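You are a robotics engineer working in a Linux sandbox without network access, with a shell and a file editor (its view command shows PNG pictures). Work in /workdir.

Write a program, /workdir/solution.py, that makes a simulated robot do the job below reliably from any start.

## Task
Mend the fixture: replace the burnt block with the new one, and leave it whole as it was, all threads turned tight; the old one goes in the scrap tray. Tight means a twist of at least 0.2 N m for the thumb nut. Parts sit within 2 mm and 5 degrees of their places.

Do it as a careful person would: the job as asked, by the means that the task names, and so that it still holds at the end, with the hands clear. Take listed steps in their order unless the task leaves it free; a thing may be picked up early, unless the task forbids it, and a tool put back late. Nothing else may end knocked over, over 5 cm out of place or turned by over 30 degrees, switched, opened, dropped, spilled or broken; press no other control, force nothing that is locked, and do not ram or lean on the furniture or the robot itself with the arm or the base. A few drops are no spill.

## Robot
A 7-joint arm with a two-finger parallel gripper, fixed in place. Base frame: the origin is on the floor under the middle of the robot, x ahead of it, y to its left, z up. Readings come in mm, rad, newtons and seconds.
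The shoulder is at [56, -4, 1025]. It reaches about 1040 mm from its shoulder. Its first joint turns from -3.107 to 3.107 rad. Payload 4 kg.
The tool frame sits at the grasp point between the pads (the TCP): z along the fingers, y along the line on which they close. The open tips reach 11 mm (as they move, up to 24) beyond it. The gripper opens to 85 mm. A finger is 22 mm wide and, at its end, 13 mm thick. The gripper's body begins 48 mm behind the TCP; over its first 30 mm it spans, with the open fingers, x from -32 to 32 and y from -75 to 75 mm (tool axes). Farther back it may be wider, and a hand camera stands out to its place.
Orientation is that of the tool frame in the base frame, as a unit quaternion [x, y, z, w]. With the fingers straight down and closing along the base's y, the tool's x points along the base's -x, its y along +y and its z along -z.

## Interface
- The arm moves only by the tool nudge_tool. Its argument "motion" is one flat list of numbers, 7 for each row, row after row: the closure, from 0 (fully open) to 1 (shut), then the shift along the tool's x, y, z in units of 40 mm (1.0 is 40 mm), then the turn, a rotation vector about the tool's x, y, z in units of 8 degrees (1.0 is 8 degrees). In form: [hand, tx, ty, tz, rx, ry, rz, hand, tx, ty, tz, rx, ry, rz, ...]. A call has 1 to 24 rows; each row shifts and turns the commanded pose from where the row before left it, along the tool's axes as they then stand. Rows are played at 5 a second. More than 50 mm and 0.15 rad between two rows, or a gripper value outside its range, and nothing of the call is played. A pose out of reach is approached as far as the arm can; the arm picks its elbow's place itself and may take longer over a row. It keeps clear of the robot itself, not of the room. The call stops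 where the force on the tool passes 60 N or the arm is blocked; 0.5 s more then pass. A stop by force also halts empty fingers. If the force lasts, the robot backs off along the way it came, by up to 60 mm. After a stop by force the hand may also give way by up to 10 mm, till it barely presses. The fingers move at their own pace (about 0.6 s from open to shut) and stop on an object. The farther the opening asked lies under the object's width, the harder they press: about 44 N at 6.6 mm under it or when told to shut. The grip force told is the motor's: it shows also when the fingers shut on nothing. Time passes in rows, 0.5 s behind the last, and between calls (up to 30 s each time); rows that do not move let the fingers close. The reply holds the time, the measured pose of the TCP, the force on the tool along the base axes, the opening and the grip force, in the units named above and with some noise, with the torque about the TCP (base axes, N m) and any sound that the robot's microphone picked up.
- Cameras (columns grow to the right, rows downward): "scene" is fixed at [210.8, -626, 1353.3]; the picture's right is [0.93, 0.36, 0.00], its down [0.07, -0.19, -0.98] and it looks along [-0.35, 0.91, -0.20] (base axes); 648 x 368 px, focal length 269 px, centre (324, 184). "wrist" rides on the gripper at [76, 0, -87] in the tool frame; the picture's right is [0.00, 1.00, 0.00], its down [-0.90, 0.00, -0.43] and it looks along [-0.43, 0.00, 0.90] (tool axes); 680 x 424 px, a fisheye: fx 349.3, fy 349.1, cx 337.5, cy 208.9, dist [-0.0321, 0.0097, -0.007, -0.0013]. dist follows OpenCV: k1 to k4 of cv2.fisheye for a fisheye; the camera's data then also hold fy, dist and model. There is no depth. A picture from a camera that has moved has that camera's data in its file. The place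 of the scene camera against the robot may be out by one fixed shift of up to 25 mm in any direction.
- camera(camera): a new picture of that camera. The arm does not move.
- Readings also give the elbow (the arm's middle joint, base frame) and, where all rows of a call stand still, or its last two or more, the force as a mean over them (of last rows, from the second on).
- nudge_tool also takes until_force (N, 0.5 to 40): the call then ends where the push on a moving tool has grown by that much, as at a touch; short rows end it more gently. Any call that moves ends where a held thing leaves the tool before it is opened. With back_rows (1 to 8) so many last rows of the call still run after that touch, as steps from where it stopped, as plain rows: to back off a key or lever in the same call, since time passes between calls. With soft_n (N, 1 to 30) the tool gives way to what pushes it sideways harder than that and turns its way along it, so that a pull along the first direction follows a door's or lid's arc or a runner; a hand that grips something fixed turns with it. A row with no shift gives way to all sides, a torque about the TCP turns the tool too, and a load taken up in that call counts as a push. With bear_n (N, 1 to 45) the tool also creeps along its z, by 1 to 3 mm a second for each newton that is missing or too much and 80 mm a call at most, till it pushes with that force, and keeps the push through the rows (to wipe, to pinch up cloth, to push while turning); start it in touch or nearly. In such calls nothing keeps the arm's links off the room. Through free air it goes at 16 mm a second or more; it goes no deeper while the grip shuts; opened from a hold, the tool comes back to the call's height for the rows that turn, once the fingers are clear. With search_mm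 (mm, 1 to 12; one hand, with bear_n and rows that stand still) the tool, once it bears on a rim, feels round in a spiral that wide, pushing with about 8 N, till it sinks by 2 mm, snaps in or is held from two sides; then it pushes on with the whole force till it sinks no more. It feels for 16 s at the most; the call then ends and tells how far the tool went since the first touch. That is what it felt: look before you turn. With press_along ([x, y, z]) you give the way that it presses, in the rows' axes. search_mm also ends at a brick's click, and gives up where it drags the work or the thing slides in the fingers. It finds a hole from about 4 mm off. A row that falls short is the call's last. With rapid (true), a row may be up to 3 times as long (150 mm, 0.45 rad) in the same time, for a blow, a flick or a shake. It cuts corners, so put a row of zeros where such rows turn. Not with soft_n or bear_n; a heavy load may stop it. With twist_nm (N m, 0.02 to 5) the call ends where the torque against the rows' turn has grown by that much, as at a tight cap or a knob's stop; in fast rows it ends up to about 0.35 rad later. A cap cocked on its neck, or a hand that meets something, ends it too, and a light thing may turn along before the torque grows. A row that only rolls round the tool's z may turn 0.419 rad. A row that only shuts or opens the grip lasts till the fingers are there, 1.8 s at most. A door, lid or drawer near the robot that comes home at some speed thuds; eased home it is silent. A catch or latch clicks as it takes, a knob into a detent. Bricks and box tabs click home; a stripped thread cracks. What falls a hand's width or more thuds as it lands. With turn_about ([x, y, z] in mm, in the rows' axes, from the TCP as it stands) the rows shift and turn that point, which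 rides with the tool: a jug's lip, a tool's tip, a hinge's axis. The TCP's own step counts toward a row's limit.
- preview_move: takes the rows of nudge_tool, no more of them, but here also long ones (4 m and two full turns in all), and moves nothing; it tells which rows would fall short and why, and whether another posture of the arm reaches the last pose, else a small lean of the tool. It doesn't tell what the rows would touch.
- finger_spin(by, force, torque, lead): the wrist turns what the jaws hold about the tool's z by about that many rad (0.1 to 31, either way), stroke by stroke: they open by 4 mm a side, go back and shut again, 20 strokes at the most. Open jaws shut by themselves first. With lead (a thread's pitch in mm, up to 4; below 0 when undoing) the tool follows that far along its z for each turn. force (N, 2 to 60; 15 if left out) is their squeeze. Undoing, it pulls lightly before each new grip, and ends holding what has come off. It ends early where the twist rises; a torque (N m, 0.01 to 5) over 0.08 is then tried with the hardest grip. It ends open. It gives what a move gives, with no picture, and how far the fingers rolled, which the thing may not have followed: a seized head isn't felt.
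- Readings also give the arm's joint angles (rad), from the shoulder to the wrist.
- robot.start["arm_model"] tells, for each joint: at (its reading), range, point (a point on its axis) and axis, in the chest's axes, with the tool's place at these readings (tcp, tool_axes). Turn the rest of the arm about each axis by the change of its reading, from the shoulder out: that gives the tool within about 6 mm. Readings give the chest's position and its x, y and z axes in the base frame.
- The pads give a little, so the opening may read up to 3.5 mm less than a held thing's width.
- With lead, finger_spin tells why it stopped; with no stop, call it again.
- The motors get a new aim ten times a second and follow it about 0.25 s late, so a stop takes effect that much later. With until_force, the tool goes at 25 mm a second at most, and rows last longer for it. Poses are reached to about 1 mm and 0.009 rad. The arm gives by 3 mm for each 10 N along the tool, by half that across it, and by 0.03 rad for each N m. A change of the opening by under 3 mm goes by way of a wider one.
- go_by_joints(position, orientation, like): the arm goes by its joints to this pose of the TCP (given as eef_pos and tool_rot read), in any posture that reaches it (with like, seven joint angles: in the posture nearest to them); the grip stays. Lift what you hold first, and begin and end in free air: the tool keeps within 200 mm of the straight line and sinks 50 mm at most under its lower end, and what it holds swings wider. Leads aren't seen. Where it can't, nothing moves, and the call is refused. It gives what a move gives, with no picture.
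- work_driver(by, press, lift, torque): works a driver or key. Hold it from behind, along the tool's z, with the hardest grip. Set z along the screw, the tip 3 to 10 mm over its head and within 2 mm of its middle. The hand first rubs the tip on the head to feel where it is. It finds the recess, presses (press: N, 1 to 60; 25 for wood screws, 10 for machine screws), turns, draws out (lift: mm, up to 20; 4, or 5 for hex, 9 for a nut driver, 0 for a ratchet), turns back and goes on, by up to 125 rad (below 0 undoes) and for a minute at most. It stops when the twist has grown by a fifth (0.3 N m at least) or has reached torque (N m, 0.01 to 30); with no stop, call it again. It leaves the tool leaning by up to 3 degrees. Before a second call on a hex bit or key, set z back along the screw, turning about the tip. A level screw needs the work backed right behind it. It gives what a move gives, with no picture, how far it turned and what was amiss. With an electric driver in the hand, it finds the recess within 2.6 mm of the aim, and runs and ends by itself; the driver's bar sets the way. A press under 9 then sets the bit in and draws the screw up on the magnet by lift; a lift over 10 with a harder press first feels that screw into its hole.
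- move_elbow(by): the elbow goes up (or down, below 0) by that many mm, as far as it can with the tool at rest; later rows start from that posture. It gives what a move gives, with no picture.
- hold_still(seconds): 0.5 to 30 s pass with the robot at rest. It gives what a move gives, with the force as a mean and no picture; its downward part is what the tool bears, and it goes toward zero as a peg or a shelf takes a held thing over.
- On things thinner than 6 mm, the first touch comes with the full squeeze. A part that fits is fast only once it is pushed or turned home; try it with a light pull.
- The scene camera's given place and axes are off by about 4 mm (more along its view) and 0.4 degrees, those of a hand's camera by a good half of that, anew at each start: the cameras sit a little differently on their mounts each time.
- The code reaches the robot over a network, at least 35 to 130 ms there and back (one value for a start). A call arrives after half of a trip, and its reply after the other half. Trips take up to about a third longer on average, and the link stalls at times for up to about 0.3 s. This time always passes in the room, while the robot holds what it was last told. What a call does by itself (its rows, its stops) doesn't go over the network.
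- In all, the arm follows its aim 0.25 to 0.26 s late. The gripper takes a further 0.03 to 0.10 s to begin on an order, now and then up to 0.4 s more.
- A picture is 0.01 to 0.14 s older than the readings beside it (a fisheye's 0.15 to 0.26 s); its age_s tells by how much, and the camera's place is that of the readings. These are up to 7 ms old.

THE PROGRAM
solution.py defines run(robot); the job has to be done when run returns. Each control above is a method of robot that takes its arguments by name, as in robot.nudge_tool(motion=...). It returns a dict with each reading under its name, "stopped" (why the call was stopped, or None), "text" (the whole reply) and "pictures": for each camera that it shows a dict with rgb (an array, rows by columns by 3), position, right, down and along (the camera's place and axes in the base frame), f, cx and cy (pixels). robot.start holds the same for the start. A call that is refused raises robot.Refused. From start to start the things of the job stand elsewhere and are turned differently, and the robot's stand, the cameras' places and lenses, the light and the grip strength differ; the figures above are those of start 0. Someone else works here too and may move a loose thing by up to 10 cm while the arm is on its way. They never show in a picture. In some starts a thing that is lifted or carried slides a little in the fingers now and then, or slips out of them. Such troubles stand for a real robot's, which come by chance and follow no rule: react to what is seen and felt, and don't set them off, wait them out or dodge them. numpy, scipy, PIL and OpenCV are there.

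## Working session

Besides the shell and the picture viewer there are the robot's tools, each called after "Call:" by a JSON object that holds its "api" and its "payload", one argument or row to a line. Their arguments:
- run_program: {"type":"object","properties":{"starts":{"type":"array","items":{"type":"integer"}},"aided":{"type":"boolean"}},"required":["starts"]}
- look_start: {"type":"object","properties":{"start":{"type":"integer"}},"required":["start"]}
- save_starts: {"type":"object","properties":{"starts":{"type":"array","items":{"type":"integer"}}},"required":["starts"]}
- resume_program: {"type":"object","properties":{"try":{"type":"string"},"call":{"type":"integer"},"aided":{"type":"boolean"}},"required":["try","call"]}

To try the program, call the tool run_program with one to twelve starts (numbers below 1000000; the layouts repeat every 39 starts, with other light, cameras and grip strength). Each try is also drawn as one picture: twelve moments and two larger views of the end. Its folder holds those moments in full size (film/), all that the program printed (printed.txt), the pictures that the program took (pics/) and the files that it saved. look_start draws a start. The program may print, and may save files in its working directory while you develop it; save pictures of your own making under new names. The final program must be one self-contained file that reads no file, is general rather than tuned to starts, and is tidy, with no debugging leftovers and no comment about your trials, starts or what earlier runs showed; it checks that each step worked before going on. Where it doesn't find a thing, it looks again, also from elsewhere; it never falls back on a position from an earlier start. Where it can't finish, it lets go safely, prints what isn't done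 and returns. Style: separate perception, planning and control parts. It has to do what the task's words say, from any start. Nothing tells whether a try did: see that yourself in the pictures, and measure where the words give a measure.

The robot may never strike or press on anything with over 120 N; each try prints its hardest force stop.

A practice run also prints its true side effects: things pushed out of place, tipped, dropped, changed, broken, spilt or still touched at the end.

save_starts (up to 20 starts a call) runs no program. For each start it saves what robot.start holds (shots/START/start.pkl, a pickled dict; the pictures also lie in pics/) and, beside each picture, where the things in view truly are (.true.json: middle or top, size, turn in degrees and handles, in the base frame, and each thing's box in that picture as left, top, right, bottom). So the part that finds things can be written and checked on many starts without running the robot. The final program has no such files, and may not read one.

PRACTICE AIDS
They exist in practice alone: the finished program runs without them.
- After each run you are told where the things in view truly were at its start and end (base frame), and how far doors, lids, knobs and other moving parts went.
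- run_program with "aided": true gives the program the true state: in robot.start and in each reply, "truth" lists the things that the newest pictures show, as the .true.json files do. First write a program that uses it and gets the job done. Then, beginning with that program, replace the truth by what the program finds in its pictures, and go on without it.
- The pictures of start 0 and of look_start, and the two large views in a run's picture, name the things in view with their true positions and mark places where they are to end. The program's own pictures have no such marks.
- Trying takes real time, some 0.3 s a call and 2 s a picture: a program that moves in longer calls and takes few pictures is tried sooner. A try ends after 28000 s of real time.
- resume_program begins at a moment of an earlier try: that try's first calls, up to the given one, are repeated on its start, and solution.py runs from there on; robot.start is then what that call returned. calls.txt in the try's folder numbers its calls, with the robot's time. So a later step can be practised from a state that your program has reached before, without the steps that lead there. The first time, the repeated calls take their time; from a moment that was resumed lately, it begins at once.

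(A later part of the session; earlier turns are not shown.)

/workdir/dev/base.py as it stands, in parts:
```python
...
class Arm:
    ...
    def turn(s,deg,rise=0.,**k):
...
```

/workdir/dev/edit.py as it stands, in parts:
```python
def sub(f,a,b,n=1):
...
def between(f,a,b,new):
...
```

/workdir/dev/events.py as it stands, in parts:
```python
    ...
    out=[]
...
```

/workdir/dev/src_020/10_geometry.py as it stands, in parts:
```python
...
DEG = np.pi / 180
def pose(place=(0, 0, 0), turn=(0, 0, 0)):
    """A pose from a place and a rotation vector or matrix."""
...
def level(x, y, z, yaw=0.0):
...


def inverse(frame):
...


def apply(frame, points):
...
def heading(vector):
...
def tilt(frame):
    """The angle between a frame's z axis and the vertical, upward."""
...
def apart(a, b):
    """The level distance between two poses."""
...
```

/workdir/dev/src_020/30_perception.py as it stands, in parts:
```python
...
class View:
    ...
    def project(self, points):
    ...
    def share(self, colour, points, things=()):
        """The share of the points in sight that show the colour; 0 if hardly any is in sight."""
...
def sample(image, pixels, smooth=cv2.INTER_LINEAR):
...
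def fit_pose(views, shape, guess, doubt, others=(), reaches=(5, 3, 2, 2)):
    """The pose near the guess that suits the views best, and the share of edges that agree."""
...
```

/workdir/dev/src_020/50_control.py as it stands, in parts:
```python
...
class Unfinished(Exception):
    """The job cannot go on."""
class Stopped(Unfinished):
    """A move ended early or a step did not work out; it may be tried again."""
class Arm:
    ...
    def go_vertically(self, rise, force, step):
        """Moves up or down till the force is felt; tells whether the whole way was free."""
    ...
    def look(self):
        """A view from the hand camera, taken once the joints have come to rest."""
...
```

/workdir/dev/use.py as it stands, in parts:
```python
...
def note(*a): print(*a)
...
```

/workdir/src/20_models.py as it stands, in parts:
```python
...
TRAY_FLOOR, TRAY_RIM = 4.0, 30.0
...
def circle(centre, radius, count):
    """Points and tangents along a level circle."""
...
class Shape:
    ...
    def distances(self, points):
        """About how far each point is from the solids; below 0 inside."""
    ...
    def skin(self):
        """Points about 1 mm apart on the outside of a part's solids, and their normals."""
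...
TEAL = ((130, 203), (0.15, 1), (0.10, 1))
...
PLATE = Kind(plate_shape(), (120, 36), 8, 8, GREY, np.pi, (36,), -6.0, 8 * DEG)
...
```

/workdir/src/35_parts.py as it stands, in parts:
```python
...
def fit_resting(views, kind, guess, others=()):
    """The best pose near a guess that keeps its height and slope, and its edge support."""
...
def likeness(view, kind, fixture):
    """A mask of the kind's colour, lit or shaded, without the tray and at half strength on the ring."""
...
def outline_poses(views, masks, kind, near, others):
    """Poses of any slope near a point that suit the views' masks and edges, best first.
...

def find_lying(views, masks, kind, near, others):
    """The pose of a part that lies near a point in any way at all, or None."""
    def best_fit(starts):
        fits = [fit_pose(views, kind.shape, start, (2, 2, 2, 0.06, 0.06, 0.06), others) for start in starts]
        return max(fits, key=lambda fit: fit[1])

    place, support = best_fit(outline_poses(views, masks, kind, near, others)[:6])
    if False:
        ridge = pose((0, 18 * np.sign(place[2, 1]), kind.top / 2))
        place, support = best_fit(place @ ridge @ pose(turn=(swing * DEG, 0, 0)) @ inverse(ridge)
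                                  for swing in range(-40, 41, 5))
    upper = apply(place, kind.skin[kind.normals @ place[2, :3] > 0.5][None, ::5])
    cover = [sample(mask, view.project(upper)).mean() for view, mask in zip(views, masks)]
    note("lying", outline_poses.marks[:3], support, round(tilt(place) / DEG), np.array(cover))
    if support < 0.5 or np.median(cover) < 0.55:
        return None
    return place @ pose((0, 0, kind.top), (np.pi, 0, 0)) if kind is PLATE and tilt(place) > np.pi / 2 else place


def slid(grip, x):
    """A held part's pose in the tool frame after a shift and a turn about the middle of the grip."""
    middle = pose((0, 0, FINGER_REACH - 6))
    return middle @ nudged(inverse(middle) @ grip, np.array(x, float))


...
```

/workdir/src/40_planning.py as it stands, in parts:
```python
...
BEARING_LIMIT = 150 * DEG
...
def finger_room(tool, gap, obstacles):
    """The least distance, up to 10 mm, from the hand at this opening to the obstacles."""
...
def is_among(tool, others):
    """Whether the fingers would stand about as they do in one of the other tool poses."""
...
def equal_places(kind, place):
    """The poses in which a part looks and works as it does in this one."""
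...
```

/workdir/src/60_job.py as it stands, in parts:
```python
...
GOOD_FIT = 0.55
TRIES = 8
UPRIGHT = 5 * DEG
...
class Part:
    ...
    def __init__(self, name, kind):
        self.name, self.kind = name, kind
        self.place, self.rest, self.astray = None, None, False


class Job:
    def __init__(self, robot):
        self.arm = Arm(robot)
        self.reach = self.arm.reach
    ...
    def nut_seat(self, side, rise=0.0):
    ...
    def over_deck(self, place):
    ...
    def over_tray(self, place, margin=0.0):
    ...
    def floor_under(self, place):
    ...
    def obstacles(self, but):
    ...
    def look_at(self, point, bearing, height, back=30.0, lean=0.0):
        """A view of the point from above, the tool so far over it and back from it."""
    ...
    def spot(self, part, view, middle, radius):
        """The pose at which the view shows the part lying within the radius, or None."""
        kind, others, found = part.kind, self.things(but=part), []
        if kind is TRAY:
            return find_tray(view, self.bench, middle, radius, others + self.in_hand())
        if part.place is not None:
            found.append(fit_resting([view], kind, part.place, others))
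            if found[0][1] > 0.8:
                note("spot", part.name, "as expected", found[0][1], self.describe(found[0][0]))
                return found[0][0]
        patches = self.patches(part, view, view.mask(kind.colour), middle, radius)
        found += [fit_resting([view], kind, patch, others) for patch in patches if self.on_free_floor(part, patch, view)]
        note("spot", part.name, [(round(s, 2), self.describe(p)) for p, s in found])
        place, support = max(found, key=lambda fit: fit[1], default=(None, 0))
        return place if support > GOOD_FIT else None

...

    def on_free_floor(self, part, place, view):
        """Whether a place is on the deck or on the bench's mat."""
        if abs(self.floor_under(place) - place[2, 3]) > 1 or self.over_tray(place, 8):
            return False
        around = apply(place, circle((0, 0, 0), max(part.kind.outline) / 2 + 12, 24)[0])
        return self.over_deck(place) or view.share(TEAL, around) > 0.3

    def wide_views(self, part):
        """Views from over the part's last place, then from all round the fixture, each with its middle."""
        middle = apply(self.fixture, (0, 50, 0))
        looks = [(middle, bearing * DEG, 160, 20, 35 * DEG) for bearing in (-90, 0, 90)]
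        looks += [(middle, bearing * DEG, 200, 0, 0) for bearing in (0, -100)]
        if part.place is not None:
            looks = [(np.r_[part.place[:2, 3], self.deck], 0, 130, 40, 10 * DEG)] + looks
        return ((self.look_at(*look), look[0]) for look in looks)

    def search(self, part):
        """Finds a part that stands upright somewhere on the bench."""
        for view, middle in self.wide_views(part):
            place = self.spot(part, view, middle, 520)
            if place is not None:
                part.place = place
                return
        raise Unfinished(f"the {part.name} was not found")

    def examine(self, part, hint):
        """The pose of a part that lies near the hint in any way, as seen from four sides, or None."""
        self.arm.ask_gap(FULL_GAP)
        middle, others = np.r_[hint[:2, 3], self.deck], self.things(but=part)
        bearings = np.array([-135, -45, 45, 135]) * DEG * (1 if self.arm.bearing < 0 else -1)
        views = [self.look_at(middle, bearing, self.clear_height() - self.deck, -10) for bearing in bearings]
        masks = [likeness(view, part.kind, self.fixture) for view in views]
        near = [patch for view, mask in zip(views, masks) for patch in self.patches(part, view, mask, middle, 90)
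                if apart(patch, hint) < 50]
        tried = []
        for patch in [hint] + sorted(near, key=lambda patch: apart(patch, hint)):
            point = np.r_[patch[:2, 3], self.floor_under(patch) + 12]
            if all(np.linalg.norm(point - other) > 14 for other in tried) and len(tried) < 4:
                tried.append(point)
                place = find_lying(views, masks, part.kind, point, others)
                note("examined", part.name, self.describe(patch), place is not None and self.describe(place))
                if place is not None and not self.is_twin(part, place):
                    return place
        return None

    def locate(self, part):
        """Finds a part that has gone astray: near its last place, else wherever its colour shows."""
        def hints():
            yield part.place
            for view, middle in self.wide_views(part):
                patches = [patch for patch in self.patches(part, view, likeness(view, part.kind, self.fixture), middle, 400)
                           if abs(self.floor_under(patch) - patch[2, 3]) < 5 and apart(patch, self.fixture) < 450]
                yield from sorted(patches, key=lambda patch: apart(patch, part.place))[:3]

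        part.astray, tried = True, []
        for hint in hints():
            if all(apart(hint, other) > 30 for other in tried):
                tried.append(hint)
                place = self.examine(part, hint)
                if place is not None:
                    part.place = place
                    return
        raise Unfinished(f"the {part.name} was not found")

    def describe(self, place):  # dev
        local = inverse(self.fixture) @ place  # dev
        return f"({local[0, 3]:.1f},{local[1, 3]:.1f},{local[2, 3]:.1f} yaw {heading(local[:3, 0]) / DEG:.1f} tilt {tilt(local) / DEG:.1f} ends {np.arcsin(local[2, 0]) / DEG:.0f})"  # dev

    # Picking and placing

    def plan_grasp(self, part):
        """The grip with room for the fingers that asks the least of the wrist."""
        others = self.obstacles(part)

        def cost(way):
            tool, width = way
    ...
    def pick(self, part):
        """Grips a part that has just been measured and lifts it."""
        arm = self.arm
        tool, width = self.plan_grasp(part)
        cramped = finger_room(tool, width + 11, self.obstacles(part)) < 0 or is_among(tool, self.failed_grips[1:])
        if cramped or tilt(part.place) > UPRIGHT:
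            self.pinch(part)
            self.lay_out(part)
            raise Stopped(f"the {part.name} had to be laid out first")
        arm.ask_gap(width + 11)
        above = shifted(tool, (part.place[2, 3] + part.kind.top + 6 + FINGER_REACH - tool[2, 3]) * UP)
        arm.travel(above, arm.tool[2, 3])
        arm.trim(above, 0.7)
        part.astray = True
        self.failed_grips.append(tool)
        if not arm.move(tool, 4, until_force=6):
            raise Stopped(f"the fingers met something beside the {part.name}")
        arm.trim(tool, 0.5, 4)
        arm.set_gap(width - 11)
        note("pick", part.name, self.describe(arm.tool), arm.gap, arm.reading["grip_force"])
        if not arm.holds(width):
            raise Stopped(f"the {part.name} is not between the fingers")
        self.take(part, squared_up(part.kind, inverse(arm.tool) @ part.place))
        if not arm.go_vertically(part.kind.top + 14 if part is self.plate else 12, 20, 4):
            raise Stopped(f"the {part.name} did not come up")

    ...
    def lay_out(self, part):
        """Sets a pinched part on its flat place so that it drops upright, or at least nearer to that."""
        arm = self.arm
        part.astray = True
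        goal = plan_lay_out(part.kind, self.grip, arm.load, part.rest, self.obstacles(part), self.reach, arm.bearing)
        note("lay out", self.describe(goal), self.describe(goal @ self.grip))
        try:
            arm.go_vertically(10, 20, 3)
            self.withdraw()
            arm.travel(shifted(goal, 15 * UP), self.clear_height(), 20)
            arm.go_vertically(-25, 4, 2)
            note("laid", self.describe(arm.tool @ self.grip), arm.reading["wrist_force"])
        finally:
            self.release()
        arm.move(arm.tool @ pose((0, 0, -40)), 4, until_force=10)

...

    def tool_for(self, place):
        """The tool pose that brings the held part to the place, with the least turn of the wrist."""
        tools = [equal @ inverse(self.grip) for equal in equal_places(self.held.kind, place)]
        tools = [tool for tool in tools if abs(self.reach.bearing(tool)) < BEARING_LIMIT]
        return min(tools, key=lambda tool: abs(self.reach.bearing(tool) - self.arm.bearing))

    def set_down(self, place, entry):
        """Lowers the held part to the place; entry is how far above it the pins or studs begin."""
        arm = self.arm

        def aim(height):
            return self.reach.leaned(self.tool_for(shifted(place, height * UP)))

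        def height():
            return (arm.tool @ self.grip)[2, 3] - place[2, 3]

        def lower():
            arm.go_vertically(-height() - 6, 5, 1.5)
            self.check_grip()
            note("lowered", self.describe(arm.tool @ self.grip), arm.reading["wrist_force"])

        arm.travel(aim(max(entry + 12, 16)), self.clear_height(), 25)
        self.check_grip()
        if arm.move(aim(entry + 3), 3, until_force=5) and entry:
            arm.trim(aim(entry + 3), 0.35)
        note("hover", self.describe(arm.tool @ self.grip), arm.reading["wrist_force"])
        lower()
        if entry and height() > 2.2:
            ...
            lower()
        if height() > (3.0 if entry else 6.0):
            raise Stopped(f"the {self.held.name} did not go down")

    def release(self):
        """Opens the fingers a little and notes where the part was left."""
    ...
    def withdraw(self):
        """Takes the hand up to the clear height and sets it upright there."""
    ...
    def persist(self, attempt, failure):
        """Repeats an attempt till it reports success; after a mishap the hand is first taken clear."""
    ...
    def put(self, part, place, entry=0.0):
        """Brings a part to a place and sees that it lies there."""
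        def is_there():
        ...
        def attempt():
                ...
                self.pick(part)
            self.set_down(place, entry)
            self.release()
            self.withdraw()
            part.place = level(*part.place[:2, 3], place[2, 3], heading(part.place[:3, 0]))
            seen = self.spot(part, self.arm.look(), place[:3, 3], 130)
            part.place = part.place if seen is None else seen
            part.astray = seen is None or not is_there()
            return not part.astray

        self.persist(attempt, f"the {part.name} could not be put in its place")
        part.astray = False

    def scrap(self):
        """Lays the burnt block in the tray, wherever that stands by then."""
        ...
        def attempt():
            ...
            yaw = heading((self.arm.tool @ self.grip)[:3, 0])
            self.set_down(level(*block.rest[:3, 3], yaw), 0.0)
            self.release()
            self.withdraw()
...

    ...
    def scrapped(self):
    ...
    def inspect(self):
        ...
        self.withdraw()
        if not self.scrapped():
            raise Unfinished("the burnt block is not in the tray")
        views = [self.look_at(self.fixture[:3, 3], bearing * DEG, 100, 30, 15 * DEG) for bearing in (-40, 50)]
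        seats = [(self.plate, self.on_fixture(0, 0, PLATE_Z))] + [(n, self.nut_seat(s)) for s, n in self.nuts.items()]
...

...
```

```bash
cd /workdir && cat > /tmp/e.py <<'E'
exec(open('/workdir/dev/edit.py').read())
between('35_parts.py','def find_lying(','def slid(','''def find_lying(views, masks, kind, near, others):
    """The pose of a part that lies near a point in any way at all, or None."""
    fits = [fit_pose(views, kind.shape, start, (2, 2, 2, 0.06, 0.06, 0.06), others)
            for start in outline_poses(views, masks, kind, near, others)[:6]]
    place, support = max(fits, key=lambda fit: fit[1])
    coloured = apply(place, kind.skin[(kind.normals @ place[2, :3] > 0.5) | (kind is not PLATE)][None, ::5])
    cover = sorted(sample(mask, view.project(coloured)).mean() for view, mask in zip(views, masks))
    note("lying", outline_poses.marks[:3], support, round(tilt(place) / DEG), np.array(cover))
    if support < 0.55 or cover[-2] < 0.55:
        return None
    return place @ pose((0, 0, kind.top), (np.pi, 0, 0)) if kind is PLATE and tilt(place) > np.pi / 2 else place


''')
sub('60_job.py','TRIES = 8','TRIES = 12')
sub('60_job.py','''        tried = []
        for patch in [hint]''','''        self.follow_nuts(views, but=part)
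        tried = []
        for patch in [hint]''')
between('60_job.py','    def locate(self, part):','    def describe(','''    def locate(self, part):
        """Finds a part that has gone astray: near its last place, else wherever its colour shows."""
        def hints():
            yield part.place
            for view, middle in self.wide_views(part):
                patches = self.patches(part, view, likeness(view, part.kind, self.fixture), middle, 400)
                patches = [patch for patch in patches
                           if apart(patch, part.place) < 250 and self.on_floor(part, patch, view)]
                yield from sorted(patches, key=lambda patch: apart(patch, part.place))[:3]

        part.astray, tried = True, []
        for hint in hints():
            if all(apart(hint, other) > 30 for other in tried):
                tried.append(hint)
                place = self.examine(part, hint)
                if place is not None:
                    return part.seen_at(place)
        raise Unfinished(f"the {part.name} was not found")

    def loose_nuts(self):
        return [nut for side, nut in self.nuts.items() if nut is not self.held and apart(nut.place, self.nut_seat(side)) > 8]

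    def follow_nuts(self, views, but=None):
        """Notes where the views show the nuts that lie about, in case they were moved."""
        for nut in self.loose_nuts():
            if nut is not but:
                seen = (self.spot(nut, view, nut.place[:3, 3], 130) for view in views)
                nut.place = next((place for place in seen if place is not None), nut.place)

''')
between('60_job.py','    def on_free_floor(','    def wide_views(','''    def on_floor(self, part, place, view):
        """Whether a place is on the deck, in the tray or on the bench's mat."""
        if abs(self.floor_under(place) - place[2, 3]) > TRAY_FLOOR + 1:
            return False
        around = apply(place, circle((0, 0, 0), max(part.kind.outline) / 2 + 12, 24)[0])
        return self.over_deck(place) or self.over_tray(place) or view.share(TEAL, around) > 0.3

''')
sub('60_job.py','''        found += [fit_resting([view], kind, patch, others) for patch in patches if self.on_free_floor(part, patch, view)]
''','''        found += [fit_resting([view], kind, patch, others) for patch in patches
                  if self.on_floor(part, patch, view) and not self.over_tray(patch, 8)]
''')
sub('60_job.py','''        self.place, self.rest, self.astray = None, None, False
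''','''        self.place, self.rest, self.astray = None, None, False

    def seen_at(self, place):
        """Takes a new measurement, keeping track of which end of the part is which."""
        self.place = max(equal_places(self.kind, place), key=lambda equal: equal[:3, 0] @ self.place[:3, 0])
''')
sub('60_job.py','''            part.place = place
            if apart(place, expected) < 4:''','''            part.seen_at(place)
            if apart(place, expected) < 4:''')
sub('60_job.py','''        cramped = finger_room(tool, width + 11, self.obstacles(part)) < 0 or is_among(tool, self.failed_grips[1:])
        if cramped or tilt(part.place) > UPRIGHT:''','''        cramped = finger_room(tool, width + 11, self.obstacles(part)) < (0 if self.failed_grips else -1.5)
        if cramped or tilt(part.place) > UPRIGHT or is_among(tool, self.failed_grips[1:]):''')
between('60_job.py','    def tool_for(','    def set_down(','''    def tool_for(self, place):
        """The tool pose that brings the held part to the place: the plate as it was, else with the least turn."""
        def cost(equal):
            bearing = self.reach.bearing(equal @ inverse(self.grip))
            reversed_plate = self.held is self.plate and equal[:3, 0] @ place[:3, 0] < 0
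            return abs(bearing - self.arm.bearing) + 10 * reversed_plate + 100 * (abs(bearing) > BEARING_LIMIT)

        return min(equal_places(self.held.kind, place), key=cost) @ inverse(self.grip)

''')
sub('60_job.py','''        """Lowers the held part to the place; entry is how far above it the pins or studs begin."""''','''        """Lowers the held part and tells whether it got to the place; pins or studs begin 'entry' over that."""''')
sub('60_job.py','''        if height() > (3.0 if entry else 6.0):
            raise Stopped(f"the {self.held.name} did not go down")
''','''        return height() < (3.0 if entry else 6.0)
''')
sub('60_job.py','''            self.set_down(place, entry)
            self.release()
            self.withdraw()
            part.place = level(*part.place[:2, 3], place[2, 3], heading(part.place[:3, 0]))
            seen = self.spot(part, self.arm.look(), place[:3, 3], 130)
            part.place = part.place if seen is None else seen
            part.astray = seen is None or not is_there()
            return not part.astray

        self.persist(attempt, f"the {part.name} could not be put in its place")
        part.astray = False
''','''            if not self.set_down(place, entry):
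                return self.make_room(part, place)
            self.release()
            self.withdraw()
            part.place = level(*part.place[:2, 3], place[2, 3], heading(part.place[:3, 0]))
            seen = self.spot(part, self.arm.look(), place[:3, 3], 130)
            if seen is not None:
                part.seen_at(seen)
            part.astray = seen is None or not is_there()
            return not part.astray

        self.persist(attempt, f"the {part.name} could not be put in its place")
        part.astray = False

    def make_room(self, part, place):
        """After a part would not go down: lays it aside and takes away any nut that is in its way."""
        note("NO ROOM", part.name)
        if place is not part.rest:
            self.withdraw()
            self.set_down(part.rest, 0.0)
        self.release()
        part.astray = True
        self.withdraw()
        self.follow_nuts([self.look_at(place[:3, 3], bearing * DEG, 110) for bearing in (-60, 60)], but=part)
        for nut in self.loose_nuts():
            close = part.kind.shape.distances(apply(inverse(place), nut.place[None, :3, 3])) < 40
            if nut is not part and close and apart(nut.place, nut.rest) > 6:
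                self.put(nut, nut.rest)
''')
sub('60_job.py','''                return self.make_room(part, place)
''','''                self.make_room(part, place)
                return False
''')
sub('60_job.py','''        if not self.scrapped():
            raise Unfinished("the burnt block is not in the tray")
''','''        self.old_block.astray = True
        self.scrap()
''')
sub('60_job.py','''            self.set_down(level(*block.rest[:3, 3], yaw), 0.0)
''','''            if not self.set_down(level(*block.rest[:3, 3], yaw), 0.0):
                raise Stopped("the burnt block met something over the tray")
''')
sub('60_job.py','''            arm.go_vertically(10, 20, 3)
            self.withdraw()
''','''            if not arm.go_vertically(10, 20, 3):
                raise Stopped(f"the {part.name} did not come up")
            self.withdraw()
''')
E
python3 /tmp/e.py; OMP_NUM_THREADS=1 OPENBLAS_NUM_THREADS=1 timeout 560 python3 dev/lying_test.py 019 > /tmp/o2 2>&1; grep -v elsewhere /tmp/o2; python3 build.py
```

```text
019_start40 99 err 1.1 tilt 0 true 0 sup 0.92 cov 0.88 10s
019_start40 150 err 0.9 tilt 138 true 139 sup 0.88 cov 0.94 12s
019_start40 194 err 1.0 tilt 136 true 136 sup 0.93 cov 0.91 12s
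019_start40 210 err 1.2 tilt 136 true 136 sup 0.93 cov 0.89 11s
019_start40 227 err 1.0 tilt 136 true 136 sup 0.94 cov 0.90 10s
019_start40 245 err 1.0 tilt 136 true 136 sup 0.94 cov 0.89 12s
019_start40 263 err 19.5 tilt 44 true 136 sup 0.84 cov 0.81 12s
019_start40 279 err 1.1 tilt 136 true 136 sup 0.93 cov 0.90 12s
019_start40 294 err 1.1 tilt 136 true 136 sup 0.93 cov 0.89 12s
019_start47 78 err 0.9 tilt 0 true 0 sup 0.77 cov 0.89 12s
019_start47 133 err 1.0 tilt 98 true 99 sup 0.76 cov 0.78 12s
019_start47 150 NONE true tilt 99 [('lying', array([1.98, 1.83, 1.81]), 0.512063205242157, 112, array([0.66, 0.69, 0.72, 0.9 ], dtype=float32))]
019_start55 62 err 1.3 tilt 99 true 99 sup 0.68 cov 0.87 10s
019_start55 96 err 0.5 tilt 98 true 99 sup 0.73 cov 0.88 12s
019_start55 135 err 0.7 tilt 1 true 0 sup 0.89 cov 0.91 12s
019_start55 182 err 1.1 tilt 21 true 21 sup 0.82 cov 0.95 11s
019_start55 213 err 0.9 tilt 1 true 0 sup 0.89 cov 0.91 12s
019_start55 278 err 1.4 tilt 1 true 0 sup 0.77 cov 0.91 11s
019_start55 332 err 1.5 tilt 2 true 0 sup 0.82 cov 0.90 12s
019_start57 60 err 0.5 tilt 136 true 136 sup 0.93 cov 0.89 12s
019_start57 95 err 1.1 tilt 0 true 0 sup 0.93 cov 0.88 11s
019_start57 149 err 1.2 tilt 9 true 9 sup 0.93 cov 0.69 12s
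019_start57 181 err 1.3 tilt 0 true 0 sup 0.95 cov 0.88 12s
019_start57 254 err 0.6 tilt 1 true 0 sup 0.81 cov 0.89 12s
019_start57 271 err 0.5 tilt 1 true 0 sup 0.81 cov 0.90 12s
019_start57 289 err 0.5 tilt 1 true 0 sup 0.81 cov 0.90 12s
019_start57 310 err 0.6 tilt 2 true 0 sup 0.79 cov 0.90 12s
019_start57 328 err 0.4 tilt 2 true 0 sup 0.82 cov 0.85 12s
019_start57 376 err 0.5 tilt 76 true 76 sup 0.81 cov 0.62 12s
019_start57 413 err 1.3 tilt 0 true 0 sup 0.96 cov 0.88 13s
019_start66 60 err 0.5 tilt 98 true 99 sup 0.86 cov 0.85 12s
019_start66 96 err 1.4 tilt 0 true 0 sup 0.94 cov 0.91 13s
019_start66 145 err 1.6 tilt 9 true 10 sup 0.90 cov 0.90 12s
019_start66 178 err 0.8 tilt 0 true 0 sup 0.94 cov 0.90 12s
019_start71 72 NONE true tilt 102 [('lying', array([1.44, 1.32, 1.29]), 0.718608021736145, 108, array([0.33, 0.45, 0.52, 0.64], dtype=float32))]
019_start71 101 err 1.3 tilt 102 true 102 sup 0.83 cov 0.70 12s
019_start71 120 err 1.5 tilt 102 true 102 sup 0.82 cov 0.70 12s
1665 lines
```

Call:
{"api": "run_program", "payload": {
  "starts": [110,86,122,109,78,79,80,81,84,85,88,89]
}}

```text
start 110: the program ran to its end; ended at 824 s after 450 calls; force stops 0; side effects: none; picture: runs/022_start110/film.png
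truly, at the start (base frame, mm): new block middle [105.0, 768.0, 763.0], turned -94.0 degrees; clamp plate middle [136.0, 603.0, 795.0], turned -45.0 degrees; thumb nut middle [104.0, 636.0, 807.0], turned -45.0 degrees; thumb nut middle [169.0, 571.0, 807.0], turned -45.0 degrees; burnt block middle [136.0, 603.0, 798.0], turned -45.0 degrees; scrap tray top [342.0, 490.0, 754.0], turned -42.0 degrees; scrap tray middle [342.0, 490.0, 765.0], turned -42.0 degrees
truly, at the end (base frame, mm): new block middle [136.0, 604.0, 798.0], turned -45.0 degrees; clamp plate middle [136.0, 603.0, 795.0], turned -45.0 degrees; thumb nut middle [104.0, 636.0, 807.0], turned 175.0 degrees; thumb nut middle [169.0, 571.0, 807.0], turned -178.0 degrees; burnt block middle [341.0, 492.0, 767.0], turned -68.0 degrees; scrap tray top [342.0, 490.0, 754.0], turned -42.0 degrees; scrap tray middle [342.0, 490.0, 765.0], turned -42.0 degrees
The fixture is mended.

start 86: the program ran to its end; ended at 846 s after 510 calls; force stops 0; side effects: none; picture: runs/022_start86/film.png
truly, at the start (base frame, mm): new block middle [478.0, 590.0, 763.0], turned -61.0 degrees; clamp plate middle [278.0, 603.0, 795.0], turned -45.0 degrees; thumb nut middle [245.0, 636.0, 807.0], turned -45.0 degrees; thumb nut middle [310.0, 571.0, 807.0], turned -45.0 degrees; burnt block middle [278.0, 603.0, 798.0], turned -45.0 degrees; scrap tray top [568.0, 430.0, 754.0], turned -27.0 degrees; scrap tray middle [568.0, 430.0, 765.0], turned -27.0 degrees
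truly, at the end (base frame, mm): new block middle [278.0, 603.0, 798.0], turned -45.0 degrees; clamp plate middle [278.0, 604.0, 795.0], turned -45.0 degrees; thumb nut middle [245.0, 636.0, 807.0], turned 173.0 degrees; thumb nut middle [310.0, 571.0, 807.0], turned 166.0 degrees; burnt block middle [566.0, 429.0, 767.0], turned -74.0 degrees; scrap tray top [568.0, 430.0, 754.0], turned -27.0 degrees; scrap tray middle [568.0, 430.0, 765.0], turned -27.0 degrees
The fixture is mended.

start 122: the program ran to its end; ended at 830 s after 449 calls; force stops 0; side effects: none; picture: runs/022_start122/film.png
truly, at the start (base frame, mm): new block middle [448.0, 596.0, 763.0], turned -71.0 degrees; clamp plate middle [278.0, 603.0, 795.0], turned -45.0 degrees; thumb nut middle [310.0, 571.0, 807.0], turned -45.0 degrees; burnt block middle [278.0, 603.0, 798.0], turned -45.0 degrees; scrap tray top [568.0, 490.0, 754.0], turned -61.0 degrees
truly, at the end (base frame, mm): new block middle [278.0, 603.0, 798.0], turned -45.0 degrees; clamp plate middle [277.0, 603.0, 795.0], turned -45.0 degrees; thumb nut middle [245.0, 636.0, 807.0], turned 173.0 degrees; thumb nut middle [310.0, 571.0, 807.0], turned 177.0 degrees; burnt block middle [567.0, 491.0, 767.0], turned -71.0 degrees; scrap tray top [568.0, 490.0, 754.0], turned -61.0 degrees; scrap tray middle [568.0, 490.0, 765.0], turned -61.0 degrees
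The fixture is mended.

start 109: the program ran to its end; ended at 805 s after 444 calls; force stops 0; side effects: none; picture: runs/022_start109/film.png
truly, at the start (base frame, mm): new block middle [315.0, 522.0, 763.0], turned -52.0 degrees; clamp plate middle [243.0, 639.0, 795.0], turned -45.0 degrees; thumb nut middle [210.0, 671.0, 807.0], turned -45.0 degrees; thumb nut middle [275.0, 606.0, 807.0], turned -45.0 degrees; burnt block middle [243.0, 639.0, 798.0], turned -45.0 degrees; scrap tray top [492.0, 552.0, 754.0], turned -47.0 degrees
truly, at the end (base frame, mm): new block middle [242.0, 639.0, 798.0], turned -45.0 degrees; clamp plate middle [242.0, 639.0, 795.0], turned -45.0 degrees; thumb nut middle [210.0, 671.0, 807.0], turned 176.0 degrees; thumb nut middle [275.0, 606.0, 807.0], turned 168.0 degrees; burnt block middle [489.0, 554.0, 767.0], turned -67.0 degrees; scrap tray top [492.0, 552.0, 754.0], turned -47.0 degrees; scrap tray middle [492.0, 552.0, 765.0], turned -47.0 degrees
The fixture is mended.

start 78: the program ran to its end; ended at 734 s after 427 calls; force stops 0; side effects: none; picture: runs/022_start78/film.png
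truly, at the start (base frame, mm): new block middle [397.0, 328.0, 763.0], turned 139.0 degrees; clamp plate middle [278.0, 462.0, 795.0], turned -45.0 degrees; thumb nut middle [245.0, 494.0, 807.0], turned -45.0 degrees; thumb nut middle [310.0, 429.0, 807.0], turned -45.0 degrees; burnt block middle [278.0, 462.0, 798.0], turned -45.0 degrees; scrap tray top [557.0, 301.0, 754.0], turned -43.0 degrees; scrap tray middle [557.0, 301.0, 765.0], turned -43.0 degrees
truly, at the end (base frame, mm): new block middle [278.0, 462.0, 798.0], turned 135.0 degrees; clamp plate middle [278.0, 461.0, 795.0], turned -45.0 degrees; thumb nut middle [245.0, 494.0, 807.0], turned 173.0 degrees; thumb nut middle [310.0, 429.0, 807.0], turned 178.0 degrees; burnt block middle [559.0, 301.0, 767.0], turned -78.0 degrees; scrap tray top [557.0, 301.0, 754.0], turned -43.0 degrees; scrap tray middle [557.0, 301.0, 765.0], turned -43.0 degrees
The fixture is mended.

start 79: the program ran to its end; ended at 788 s after 446 calls; force stops 0; side effects: none; picture: runs/022_start79/film.png
truly, at the start (base frame, mm): new block middle [384.0, 529.0, 763.0], turned -113.0 degrees; clamp plate middle [207.0, 532.0, 795.0], turned -45.0 degrees; thumb nut middle [175.0, 565.0, 807.0], turned -45.0 degrees; thumb nut middle [240.0, 500.0, 807.0], turned -45.0 degrees; burnt block middle [207.0, 532.0, 798.0], turned -45.0 degrees; scrap tray top [442.0, 359.0, 754.0], turned -71.0 degrees
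truly, at the end (base frame, mm): new block middle [207.0, 533.0, 798.0], turned -45.0 degrees; clamp plate middle [207.0, 532.0, 795.0], turned -45.0 degrees; thumb nut middle [175.0, 565.0, 807.0], turned 175.0 degrees; thumb nut middle [240.0, 500.0, 807.0], turned 169.0 degrees; burnt block middle [443.0, 360.0, 767.0], turned -76.0 degrees; scrap tray top [442.0, 359.0, 754.0], turned -71.0 degrees; scrap tray middle [442.0, 359.0, 765.0], turned -71.0 degrees; leaflet middle [8.0, 870.0, 883.0], turned -35.0 degrees
The fixture is mended.

start 80: the program ran to its end; ended at 794 s after 457 calls; force stops 0; side effects: none; picture: runs/022_start80/film.png
truly, at the start (base frame, mm): new block middle [365.0, 453.0, 763.0], turned 145.0 degrees; clamp plate middle [313.0, 568.0, 795.0], turned -45.0 degrees; thumb nut middle [281.0, 600.0, 807.0], turned -45.0 degrees; thumb nut middle [346.0, 535.0, 807.0], turned -45.0 degrees; burnt block middle [313.0, 568.0, 798.0], turned -45.0 degrees; scrap tray top [543.0, 468.0, 754.0], turned 158.0 degrees; scrap tray middle [543.0, 468.0, 765.0], turned 158.0 degrees
truly, at the end (base frame, mm): new block middle [313.0, 568.0, 798.0], turned 135.0 degrees; clamp plate middle [313.0, 568.0, 795.0], turned -45.0 degrees; thumb nut middle [281.0, 600.0, 807.0], turned 173.0 degrees; thumb nut middle [346.0, 535.0, 807.0], turned 170.0 degrees; burnt block middle [543.0, 468.0, 767.0], turned -67.0 degrees; scrap tray top [543.0, 468.0, 754.0], turned 158.0 degrees; scrap tray middle [543.0, 468.0, 765.0], turned 158.0 degrees
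The fixture is mended.

start 81: the program ran to its end; ended at 807 s after 477 calls; force stops 0; side effects: none; picture: runs/022_start81/film.png
truly, at the start (base frame, mm): new block middle [500.0, 404.0, 763.0], turned -20.0 degrees; clamp plate middle [313.0, 497.0, 795.0], turned -45.0 degrees; thumb nut middle [281.0, 530.0, 807.0], turned -45.0 degrees; thumb nut middle [346.0, 465.0, 807.0], turned -45.0 degrees; burnt block middle [313.0, 497.0, 798.0], turned -45.0 degrees; scrap tray top [633.0, 339.0, 754.0], turned -33.0 degrees
truly, at the end (base frame, mm): new block middle [313.0, 497.0, 798.0], turned -45.0 degrees; clamp plate middle [313.0, 497.0, 795.0], turned -45.0 degrees; thumb nut middle [281.0, 530.0, 807.0], turned 163.0 degrees; thumb nut middle [346.0, 465.0, 807.0], turned 177.0 degrees; burnt block middle [631.0, 341.0, 767.0], turned -77.0 degrees; scrap tray top [633.0, 339.0, 754.0], turned -33.0 degrees; scrap tray middle [633.0, 339.0, 765.0], turned -33.0 degrees
The fixture is mended.

start 84: the program ran to its end; ended at 766 s after 417 calls; force stops 0; side effects: none; picture: runs/022_start84/film.png
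truly, at the start (base frame, mm): new block middle [214.0, 492.0, 763.0], turned 145.0 degrees; clamp plate middle [136.0, 603.0, 795.0], turned -45.0 degrees; thumb nut middle [104.0, 636.0, 807.0], turned -45.0 degrees; thumb nut middle [169.0, 571.0, 807.0], turned -45.0 degrees; burnt block middle [136.0, 603.0, 798.0], turned -45.0 degrees; scrap tray top [373.0, 469.0, 754.0], turned -56.0 degrees
truly, at the end (base frame, mm): new block middle [136.0, 603.0, 798.0], turned 135.0 degrees; clamp plate middle [136.0, 603.0, 795.0], turned -45.0 degrees; thumb nut middle [104.0, 636.0, 807.0], turned -172.0 degrees; thumb nut middle [169.0, 571.0, 807.0], turned 178.0 degrees; burnt block middle [371.0, 470.0, 767.0], turned -71.0 degrees; scrap tray top [373.0, 469.0, 754.0], turned -56.0 degrees; scrap tray middle [373.0, 469.0, 765.0], turned -56.0 degrees
The fixture is mended.

start 85: the program ran to its end; ended at 785 s after 433 calls; force stops 0; side effects: none; picture: runs/022_start85/film.png
truly, at the start (base frame, mm): new block middle [437.0, 519.0, 763.0], turned 58.0 degrees; clamp plate middle [243.0, 568.0, 795.0], turned -45.0 degrees; thumb nut middle [210.0, 600.0, 807.0], turned -45.0 degrees; thumb nut middle [275.0, 535.0, 807.0], turned -45.0 degrees; burnt block middle [243.0, 568.0, 798.0], turned -45.0 degrees; scrap tray top [497.0, 381.0, 754.0], turned -42.0 degrees
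truly, at the end (base frame, mm): new block middle [243.0, 568.0, 798.0], turned 135.0 degrees; clamp plate middle [243.0, 567.0, 795.0], turned -45.0 degrees; thumb nut middle [210.0, 600.0, 807.0], turned 173.0 degrees; thumb nut middle [275.0, 535.0, 807.0], turned 167.0 degrees; burnt block middle [499.0, 380.0, 767.0], turned -76.0 degrees; scrap tray top [497.0, 381.0, 754.0], turned -42.0 degrees; scrap tray middle [497.0, 381.0, 765.0], turned -42.0 degrees
The fixture is mended.

start 88: the program ran to its end; ended at 815 s after 447 calls; force stops 0; side effects: none; picture: runs/022_start88/film.png
truly, at the start (base frame, mm): new block middle [370.0, 539.0, 763.0], turned 18.0 degrees; clamp plate middle [243.0, 639.0, 795.0], turned -45.0 degrees; thumb nut middle [210.0, 671.0, 807.0], turned -45.0 degrees; thumb nut middle [275.0, 606.0, 807.0], turned -45.0 degrees; burnt block middle [243.0, 639.0, 798.0], turned -45.0 degrees; scrap tray top [535.0, 481.0, 754.0], turned -35.0 degrees
truly, at the end (base frame, mm): new block middle [243.0, 638.0, 798.0], turned -45.0 degrees; clamp plate middle [242.0, 638.0, 795.0], turned -45.0 degrees; thumb nut middle [210.0, 671.0, 807.0], turned 176.0 degrees; thumb nut middle [275.0, 606.0, 807.0], turned 168.0 degrees; burnt block middle [534.0, 481.0, 767.0], turned -74.0 degrees; scrap tray top [535.0, 481.0, 754.0], turned -35.0 degrees; scrap tray middle [535.0, 481.0, 765.0], turned -35.0 degrees; leaflet middle [61.0, 958.0, 883.0], turned -37.0 degrees
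The fixture is mended.

start 89: the program ran to its end; ended at 810 s after 419 calls; force stops 0; side effects: none; picture: runs/022_start89/film.png
truly, at the start (base frame, mm): new block middle [413.0, 580.0, 763.0], turned -36.0 degrees; clamp plate middle [243.0, 639.0, 795.0], turned -45.0 degrees; thumb nut middle [210.0, 671.0, 807.0], turned -45.0 degrees; thumb nut middle [275.0, 606.0, 807.0], turned -45.0 degrees; burnt block middle [243.0, 639.0, 798.0], turned -45.0 degrees; scrap tray top [486.0, 464.0, 754.0], turned -42.0 degrees
truly, at the end (base frame, mm): new block middle [242.0, 639.0, 798.0], turned -45.0 degrees; clamp plate middle [242.0, 639.0, 795.0], turned -45.0 degrees; thumb nut middle [210.0, 671.0, 807.0], turned 174.0 degrees; thumb nut middle [275.0, 606.0, 807.0], turned 167.0 degrees; burnt block middle [486.0, 464.0, 767.0], turned -72.0 degrees; scrap tray top [486.0, 464.0, 754.0], turned -42.0 degrees; scrap tray middle [486.0, 464.0, 765.0], turned -42.0 degrees
The fixture is mended.
```

```bash
cd /workdir && cp solution.py dev/solution_022.py && python3 dev/events.py 022 | cut -c1-600; grep -h "final\|orange" runs/022_*/notes.txt | cut -c1-100 | head -60
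```

```text
109 
110 
122 [245]clamp p 0.76 dx-0.1 dz5.4 sw0.8
78 [172] MISHAP the part left the fingers
79 [134]right t 0.97 dx-0.6 dz-1.8 sw1.6
80 
81 
84 [176] MISHAP the part left the fingers; [185]burnt b 0.81 dx-0.2 dz3.6 sw0.2
85 
86 
88 
89 
[444] final clamp plate 0.98 (-0.6,0.1,6.1 yaw -0.1 tilt 1.3 ends 1)
[444] final left thumb nut 0.93 (-45.7,-0.1,14.6 yaw 0.0 tilt 0.7 ends 1)
[444] final right thumb nut 0.91 (45.8,-0.0,14.6 yaw 0.0 tilt 1.2 ends 1)
[444] orange [1.0, 1.0]
[450] final clamp plate 0.97 (-0.4,0.1,7.2 yaw -0.1 tilt 0.9 ends 1)
[450] final left thumb nut 0.89 (-45.9,-0.3,13.7 yaw -0.0 tilt 0.5 ends -0)
[450] final right thumb nut 0.74 (46.3,-0.2,14.0 yaw 0.0 tilt 1.0 ends 1)
[450] orange [1.0, 1.0]
[449] final clamp plate 0.97 (-0.6,-0.3,7.0 yaw 0.1 tilt 1.4 ends 1)
[449] final left thumb nut 0.87 (-45.9,-0.1,14.5 yaw 0.0 tilt 0.6 ends 0)
[449] final right thumb nut 0.87 (45.9,-0.0,14.4 yaw 0.0 tilt 1.4 ends 1)
[449] orange [1.0, 1.0]
[427] final clamp plate 0.95 (0.4,-0.6,5.8 yaw 0.0 tilt 1.3 ends 1)
[427] final left thumb nut 0.91 (-45.9,-0.1,13.6 yaw 0.0 tilt 0.3 ends 0)
[427] final right thumb nut 0.91 (46.4,0.0,13.3 yaw 0.0 tilt 1.3 ends 1)
[427] orange [1.0, 1.0]
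[446] final clamp plate 0.96 (0.4,-0.4,7.3 yaw 0.1 tilt 1.2 ends 1)
[446] final left thumb nut 0.86 (-46.1,-0.2,13.3 yaw -0.0 tilt 0.2 ends -0)
[446] final right thumb nut 0.75 (46.3,-0.2,13.8 yaw 0.0 tilt 0.7 ends 1)
[446] orange [1.0, 1.0]
[457] final clamp plate 0.98 (-0.6,0.0,6.6 yaw 0.2 tilt 1.2 ends 1)
[457] final left thumb nut 0.91 (-45.9,-0.1,14.1 yaw -0.0 tilt 0.6 ends -0)
[457] final right thumb nut 0.87 (46.3,0.0,13.6 yaw 0.0 tilt 1.1 ends 1)
[457] orange [1.0, 1.0]
[477] final clamp plate 0.98 (0.0,-0.2,6.5 yaw -0.1 tilt 1.1 ends 0)
[477] final left thumb nut 0.89 (-46.2,-0.1,14.1 yaw -0.0 tilt 0.9 ends -1)
[477] final right thumb nut 0.89 (45.8,-0.1,14.3 yaw 0.0 tilt 0.7 ends 0)
[477] orange [1.0, 1.0]
[417] final clamp plate 0.98 (-0.7,-0.5,6.5 yaw -0.0 tilt 1.3 ends 1)
[417] final left thumb nut 0.91 (-45.9,-0.1,14.4 yaw 0.0 tilt 0.6 ends 0)
[417] final right thumb nut 0.92 (46.1,0.1,14.1 yaw 0.0 tilt 1.2 ends 1)
[417] orange [1.0, 1.0]
[433] final clamp plate 0.97 (0.5,-0.5,6.9 yaw 0.1 tilt 1.1 ends 1)
[433] final left thumb nut 0.87 (-45.7,-0.1,14.3 yaw 0.0 tilt 0.1 ends 0)
[433] final right thumb nut 0.85 (46.2,-0.0,14.5 yaw 0.0 tilt 1.2 ends 1)
[433] orange [1.0, 1.0]
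[510] final clamp plate 0.98 (-0.2,0.1,6.1 yaw -0.1 tilt 1.2 ends 1)
[510] final left thumb nut 0.92 (-45.7,-0.2,14.1 yaw 0.0 tilt 0.3 ends 0)
[510] final right thumb nut 0.89 (46.2,-0.2,14.4 yaw 0.0 tilt 1.3 ends 1)
[510] orange [1.0, 1.0]
[447] final clamp plate 0.98 (0.1,-0.3,6.3 yaw -0.0 tilt 1.3 ends 1)
[447] final left thumb nut 0.92 (-45.9,0.0,13.3 yaw -0.0 tilt 0.3 ends 0)
[447] final right thumb nut 0.84 (46.4,0.0,14.0 yaw 0.0 tilt 1.3 ends 1)
[447] orange [1.0, 1.0]
[419] final clamp plate 0.98 (-0.4,-0.2,6.4 yaw 0.3 tilt 1.3 ends 1)
[419] final left thumb nut 0.88 (-45.7,0.0,14.3 yaw 0.0 tilt 0.1 ends 0)
[419] final right thumb nut 0.84 (46.2,0.1,14.8 yaw 0.0 tilt 1.7 ends 2)
[419] orange [1.0, 1.0]
```

```bash
cd /workdir && ls && ls dev && wc -l src/*.py && cat build.py
```

```text
build.py
dev
dump.py
mont.py
pics
runs
sh.py
shots
shp.py
solution.py
src
start0
vis.py
base.py
calib.py
calib2.py
calib3.py
calib4.py
edit.py
events.py
fitblock.py
fitblock2.py
harness.py
lib0.py
lying_test.py
p1.py
p2.py
p3.py
p4.py
p5.py
p6.py
p7.py
p_drop.py
p_drop_block.py
p_drop_plate.py
p_slide.py
p_tight.py
p_tight2.py
rec.sh
solution_017.py
solution_022.py
src_018
src_020
track.py
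use.py
   70 src/10_geometry.py
  186 src/20_models.py
  178 src/30_perception.py
  156 src/35_parts.py
  227 src/40_planning.py
  152 src/50_control.py
  661 src/60_job.py
 1630 total
import sys,glob,re
src=''.join(open(f).read() for f in sorted(glob.glob('/workdir/src/*.py')))
if 'final' in sys.argv:
    lines=[l for l in src.split('\n') if not re.match(r'\s*note\(',l) and not l.endswith('# dev')]
    src=re.sub(r'\n\n\n+(    )',r'\n\n\1','\n'.join(lines))
else:
    src+=open('/workdir/dev/harness.py').read()
    for extra in sys.argv[1:]: src+=open(extra).read()
compile(src,'solution.py','exec'); open('/workdir/solution.py','w').write(src); print(len(src.split('\n')),'lines')
```

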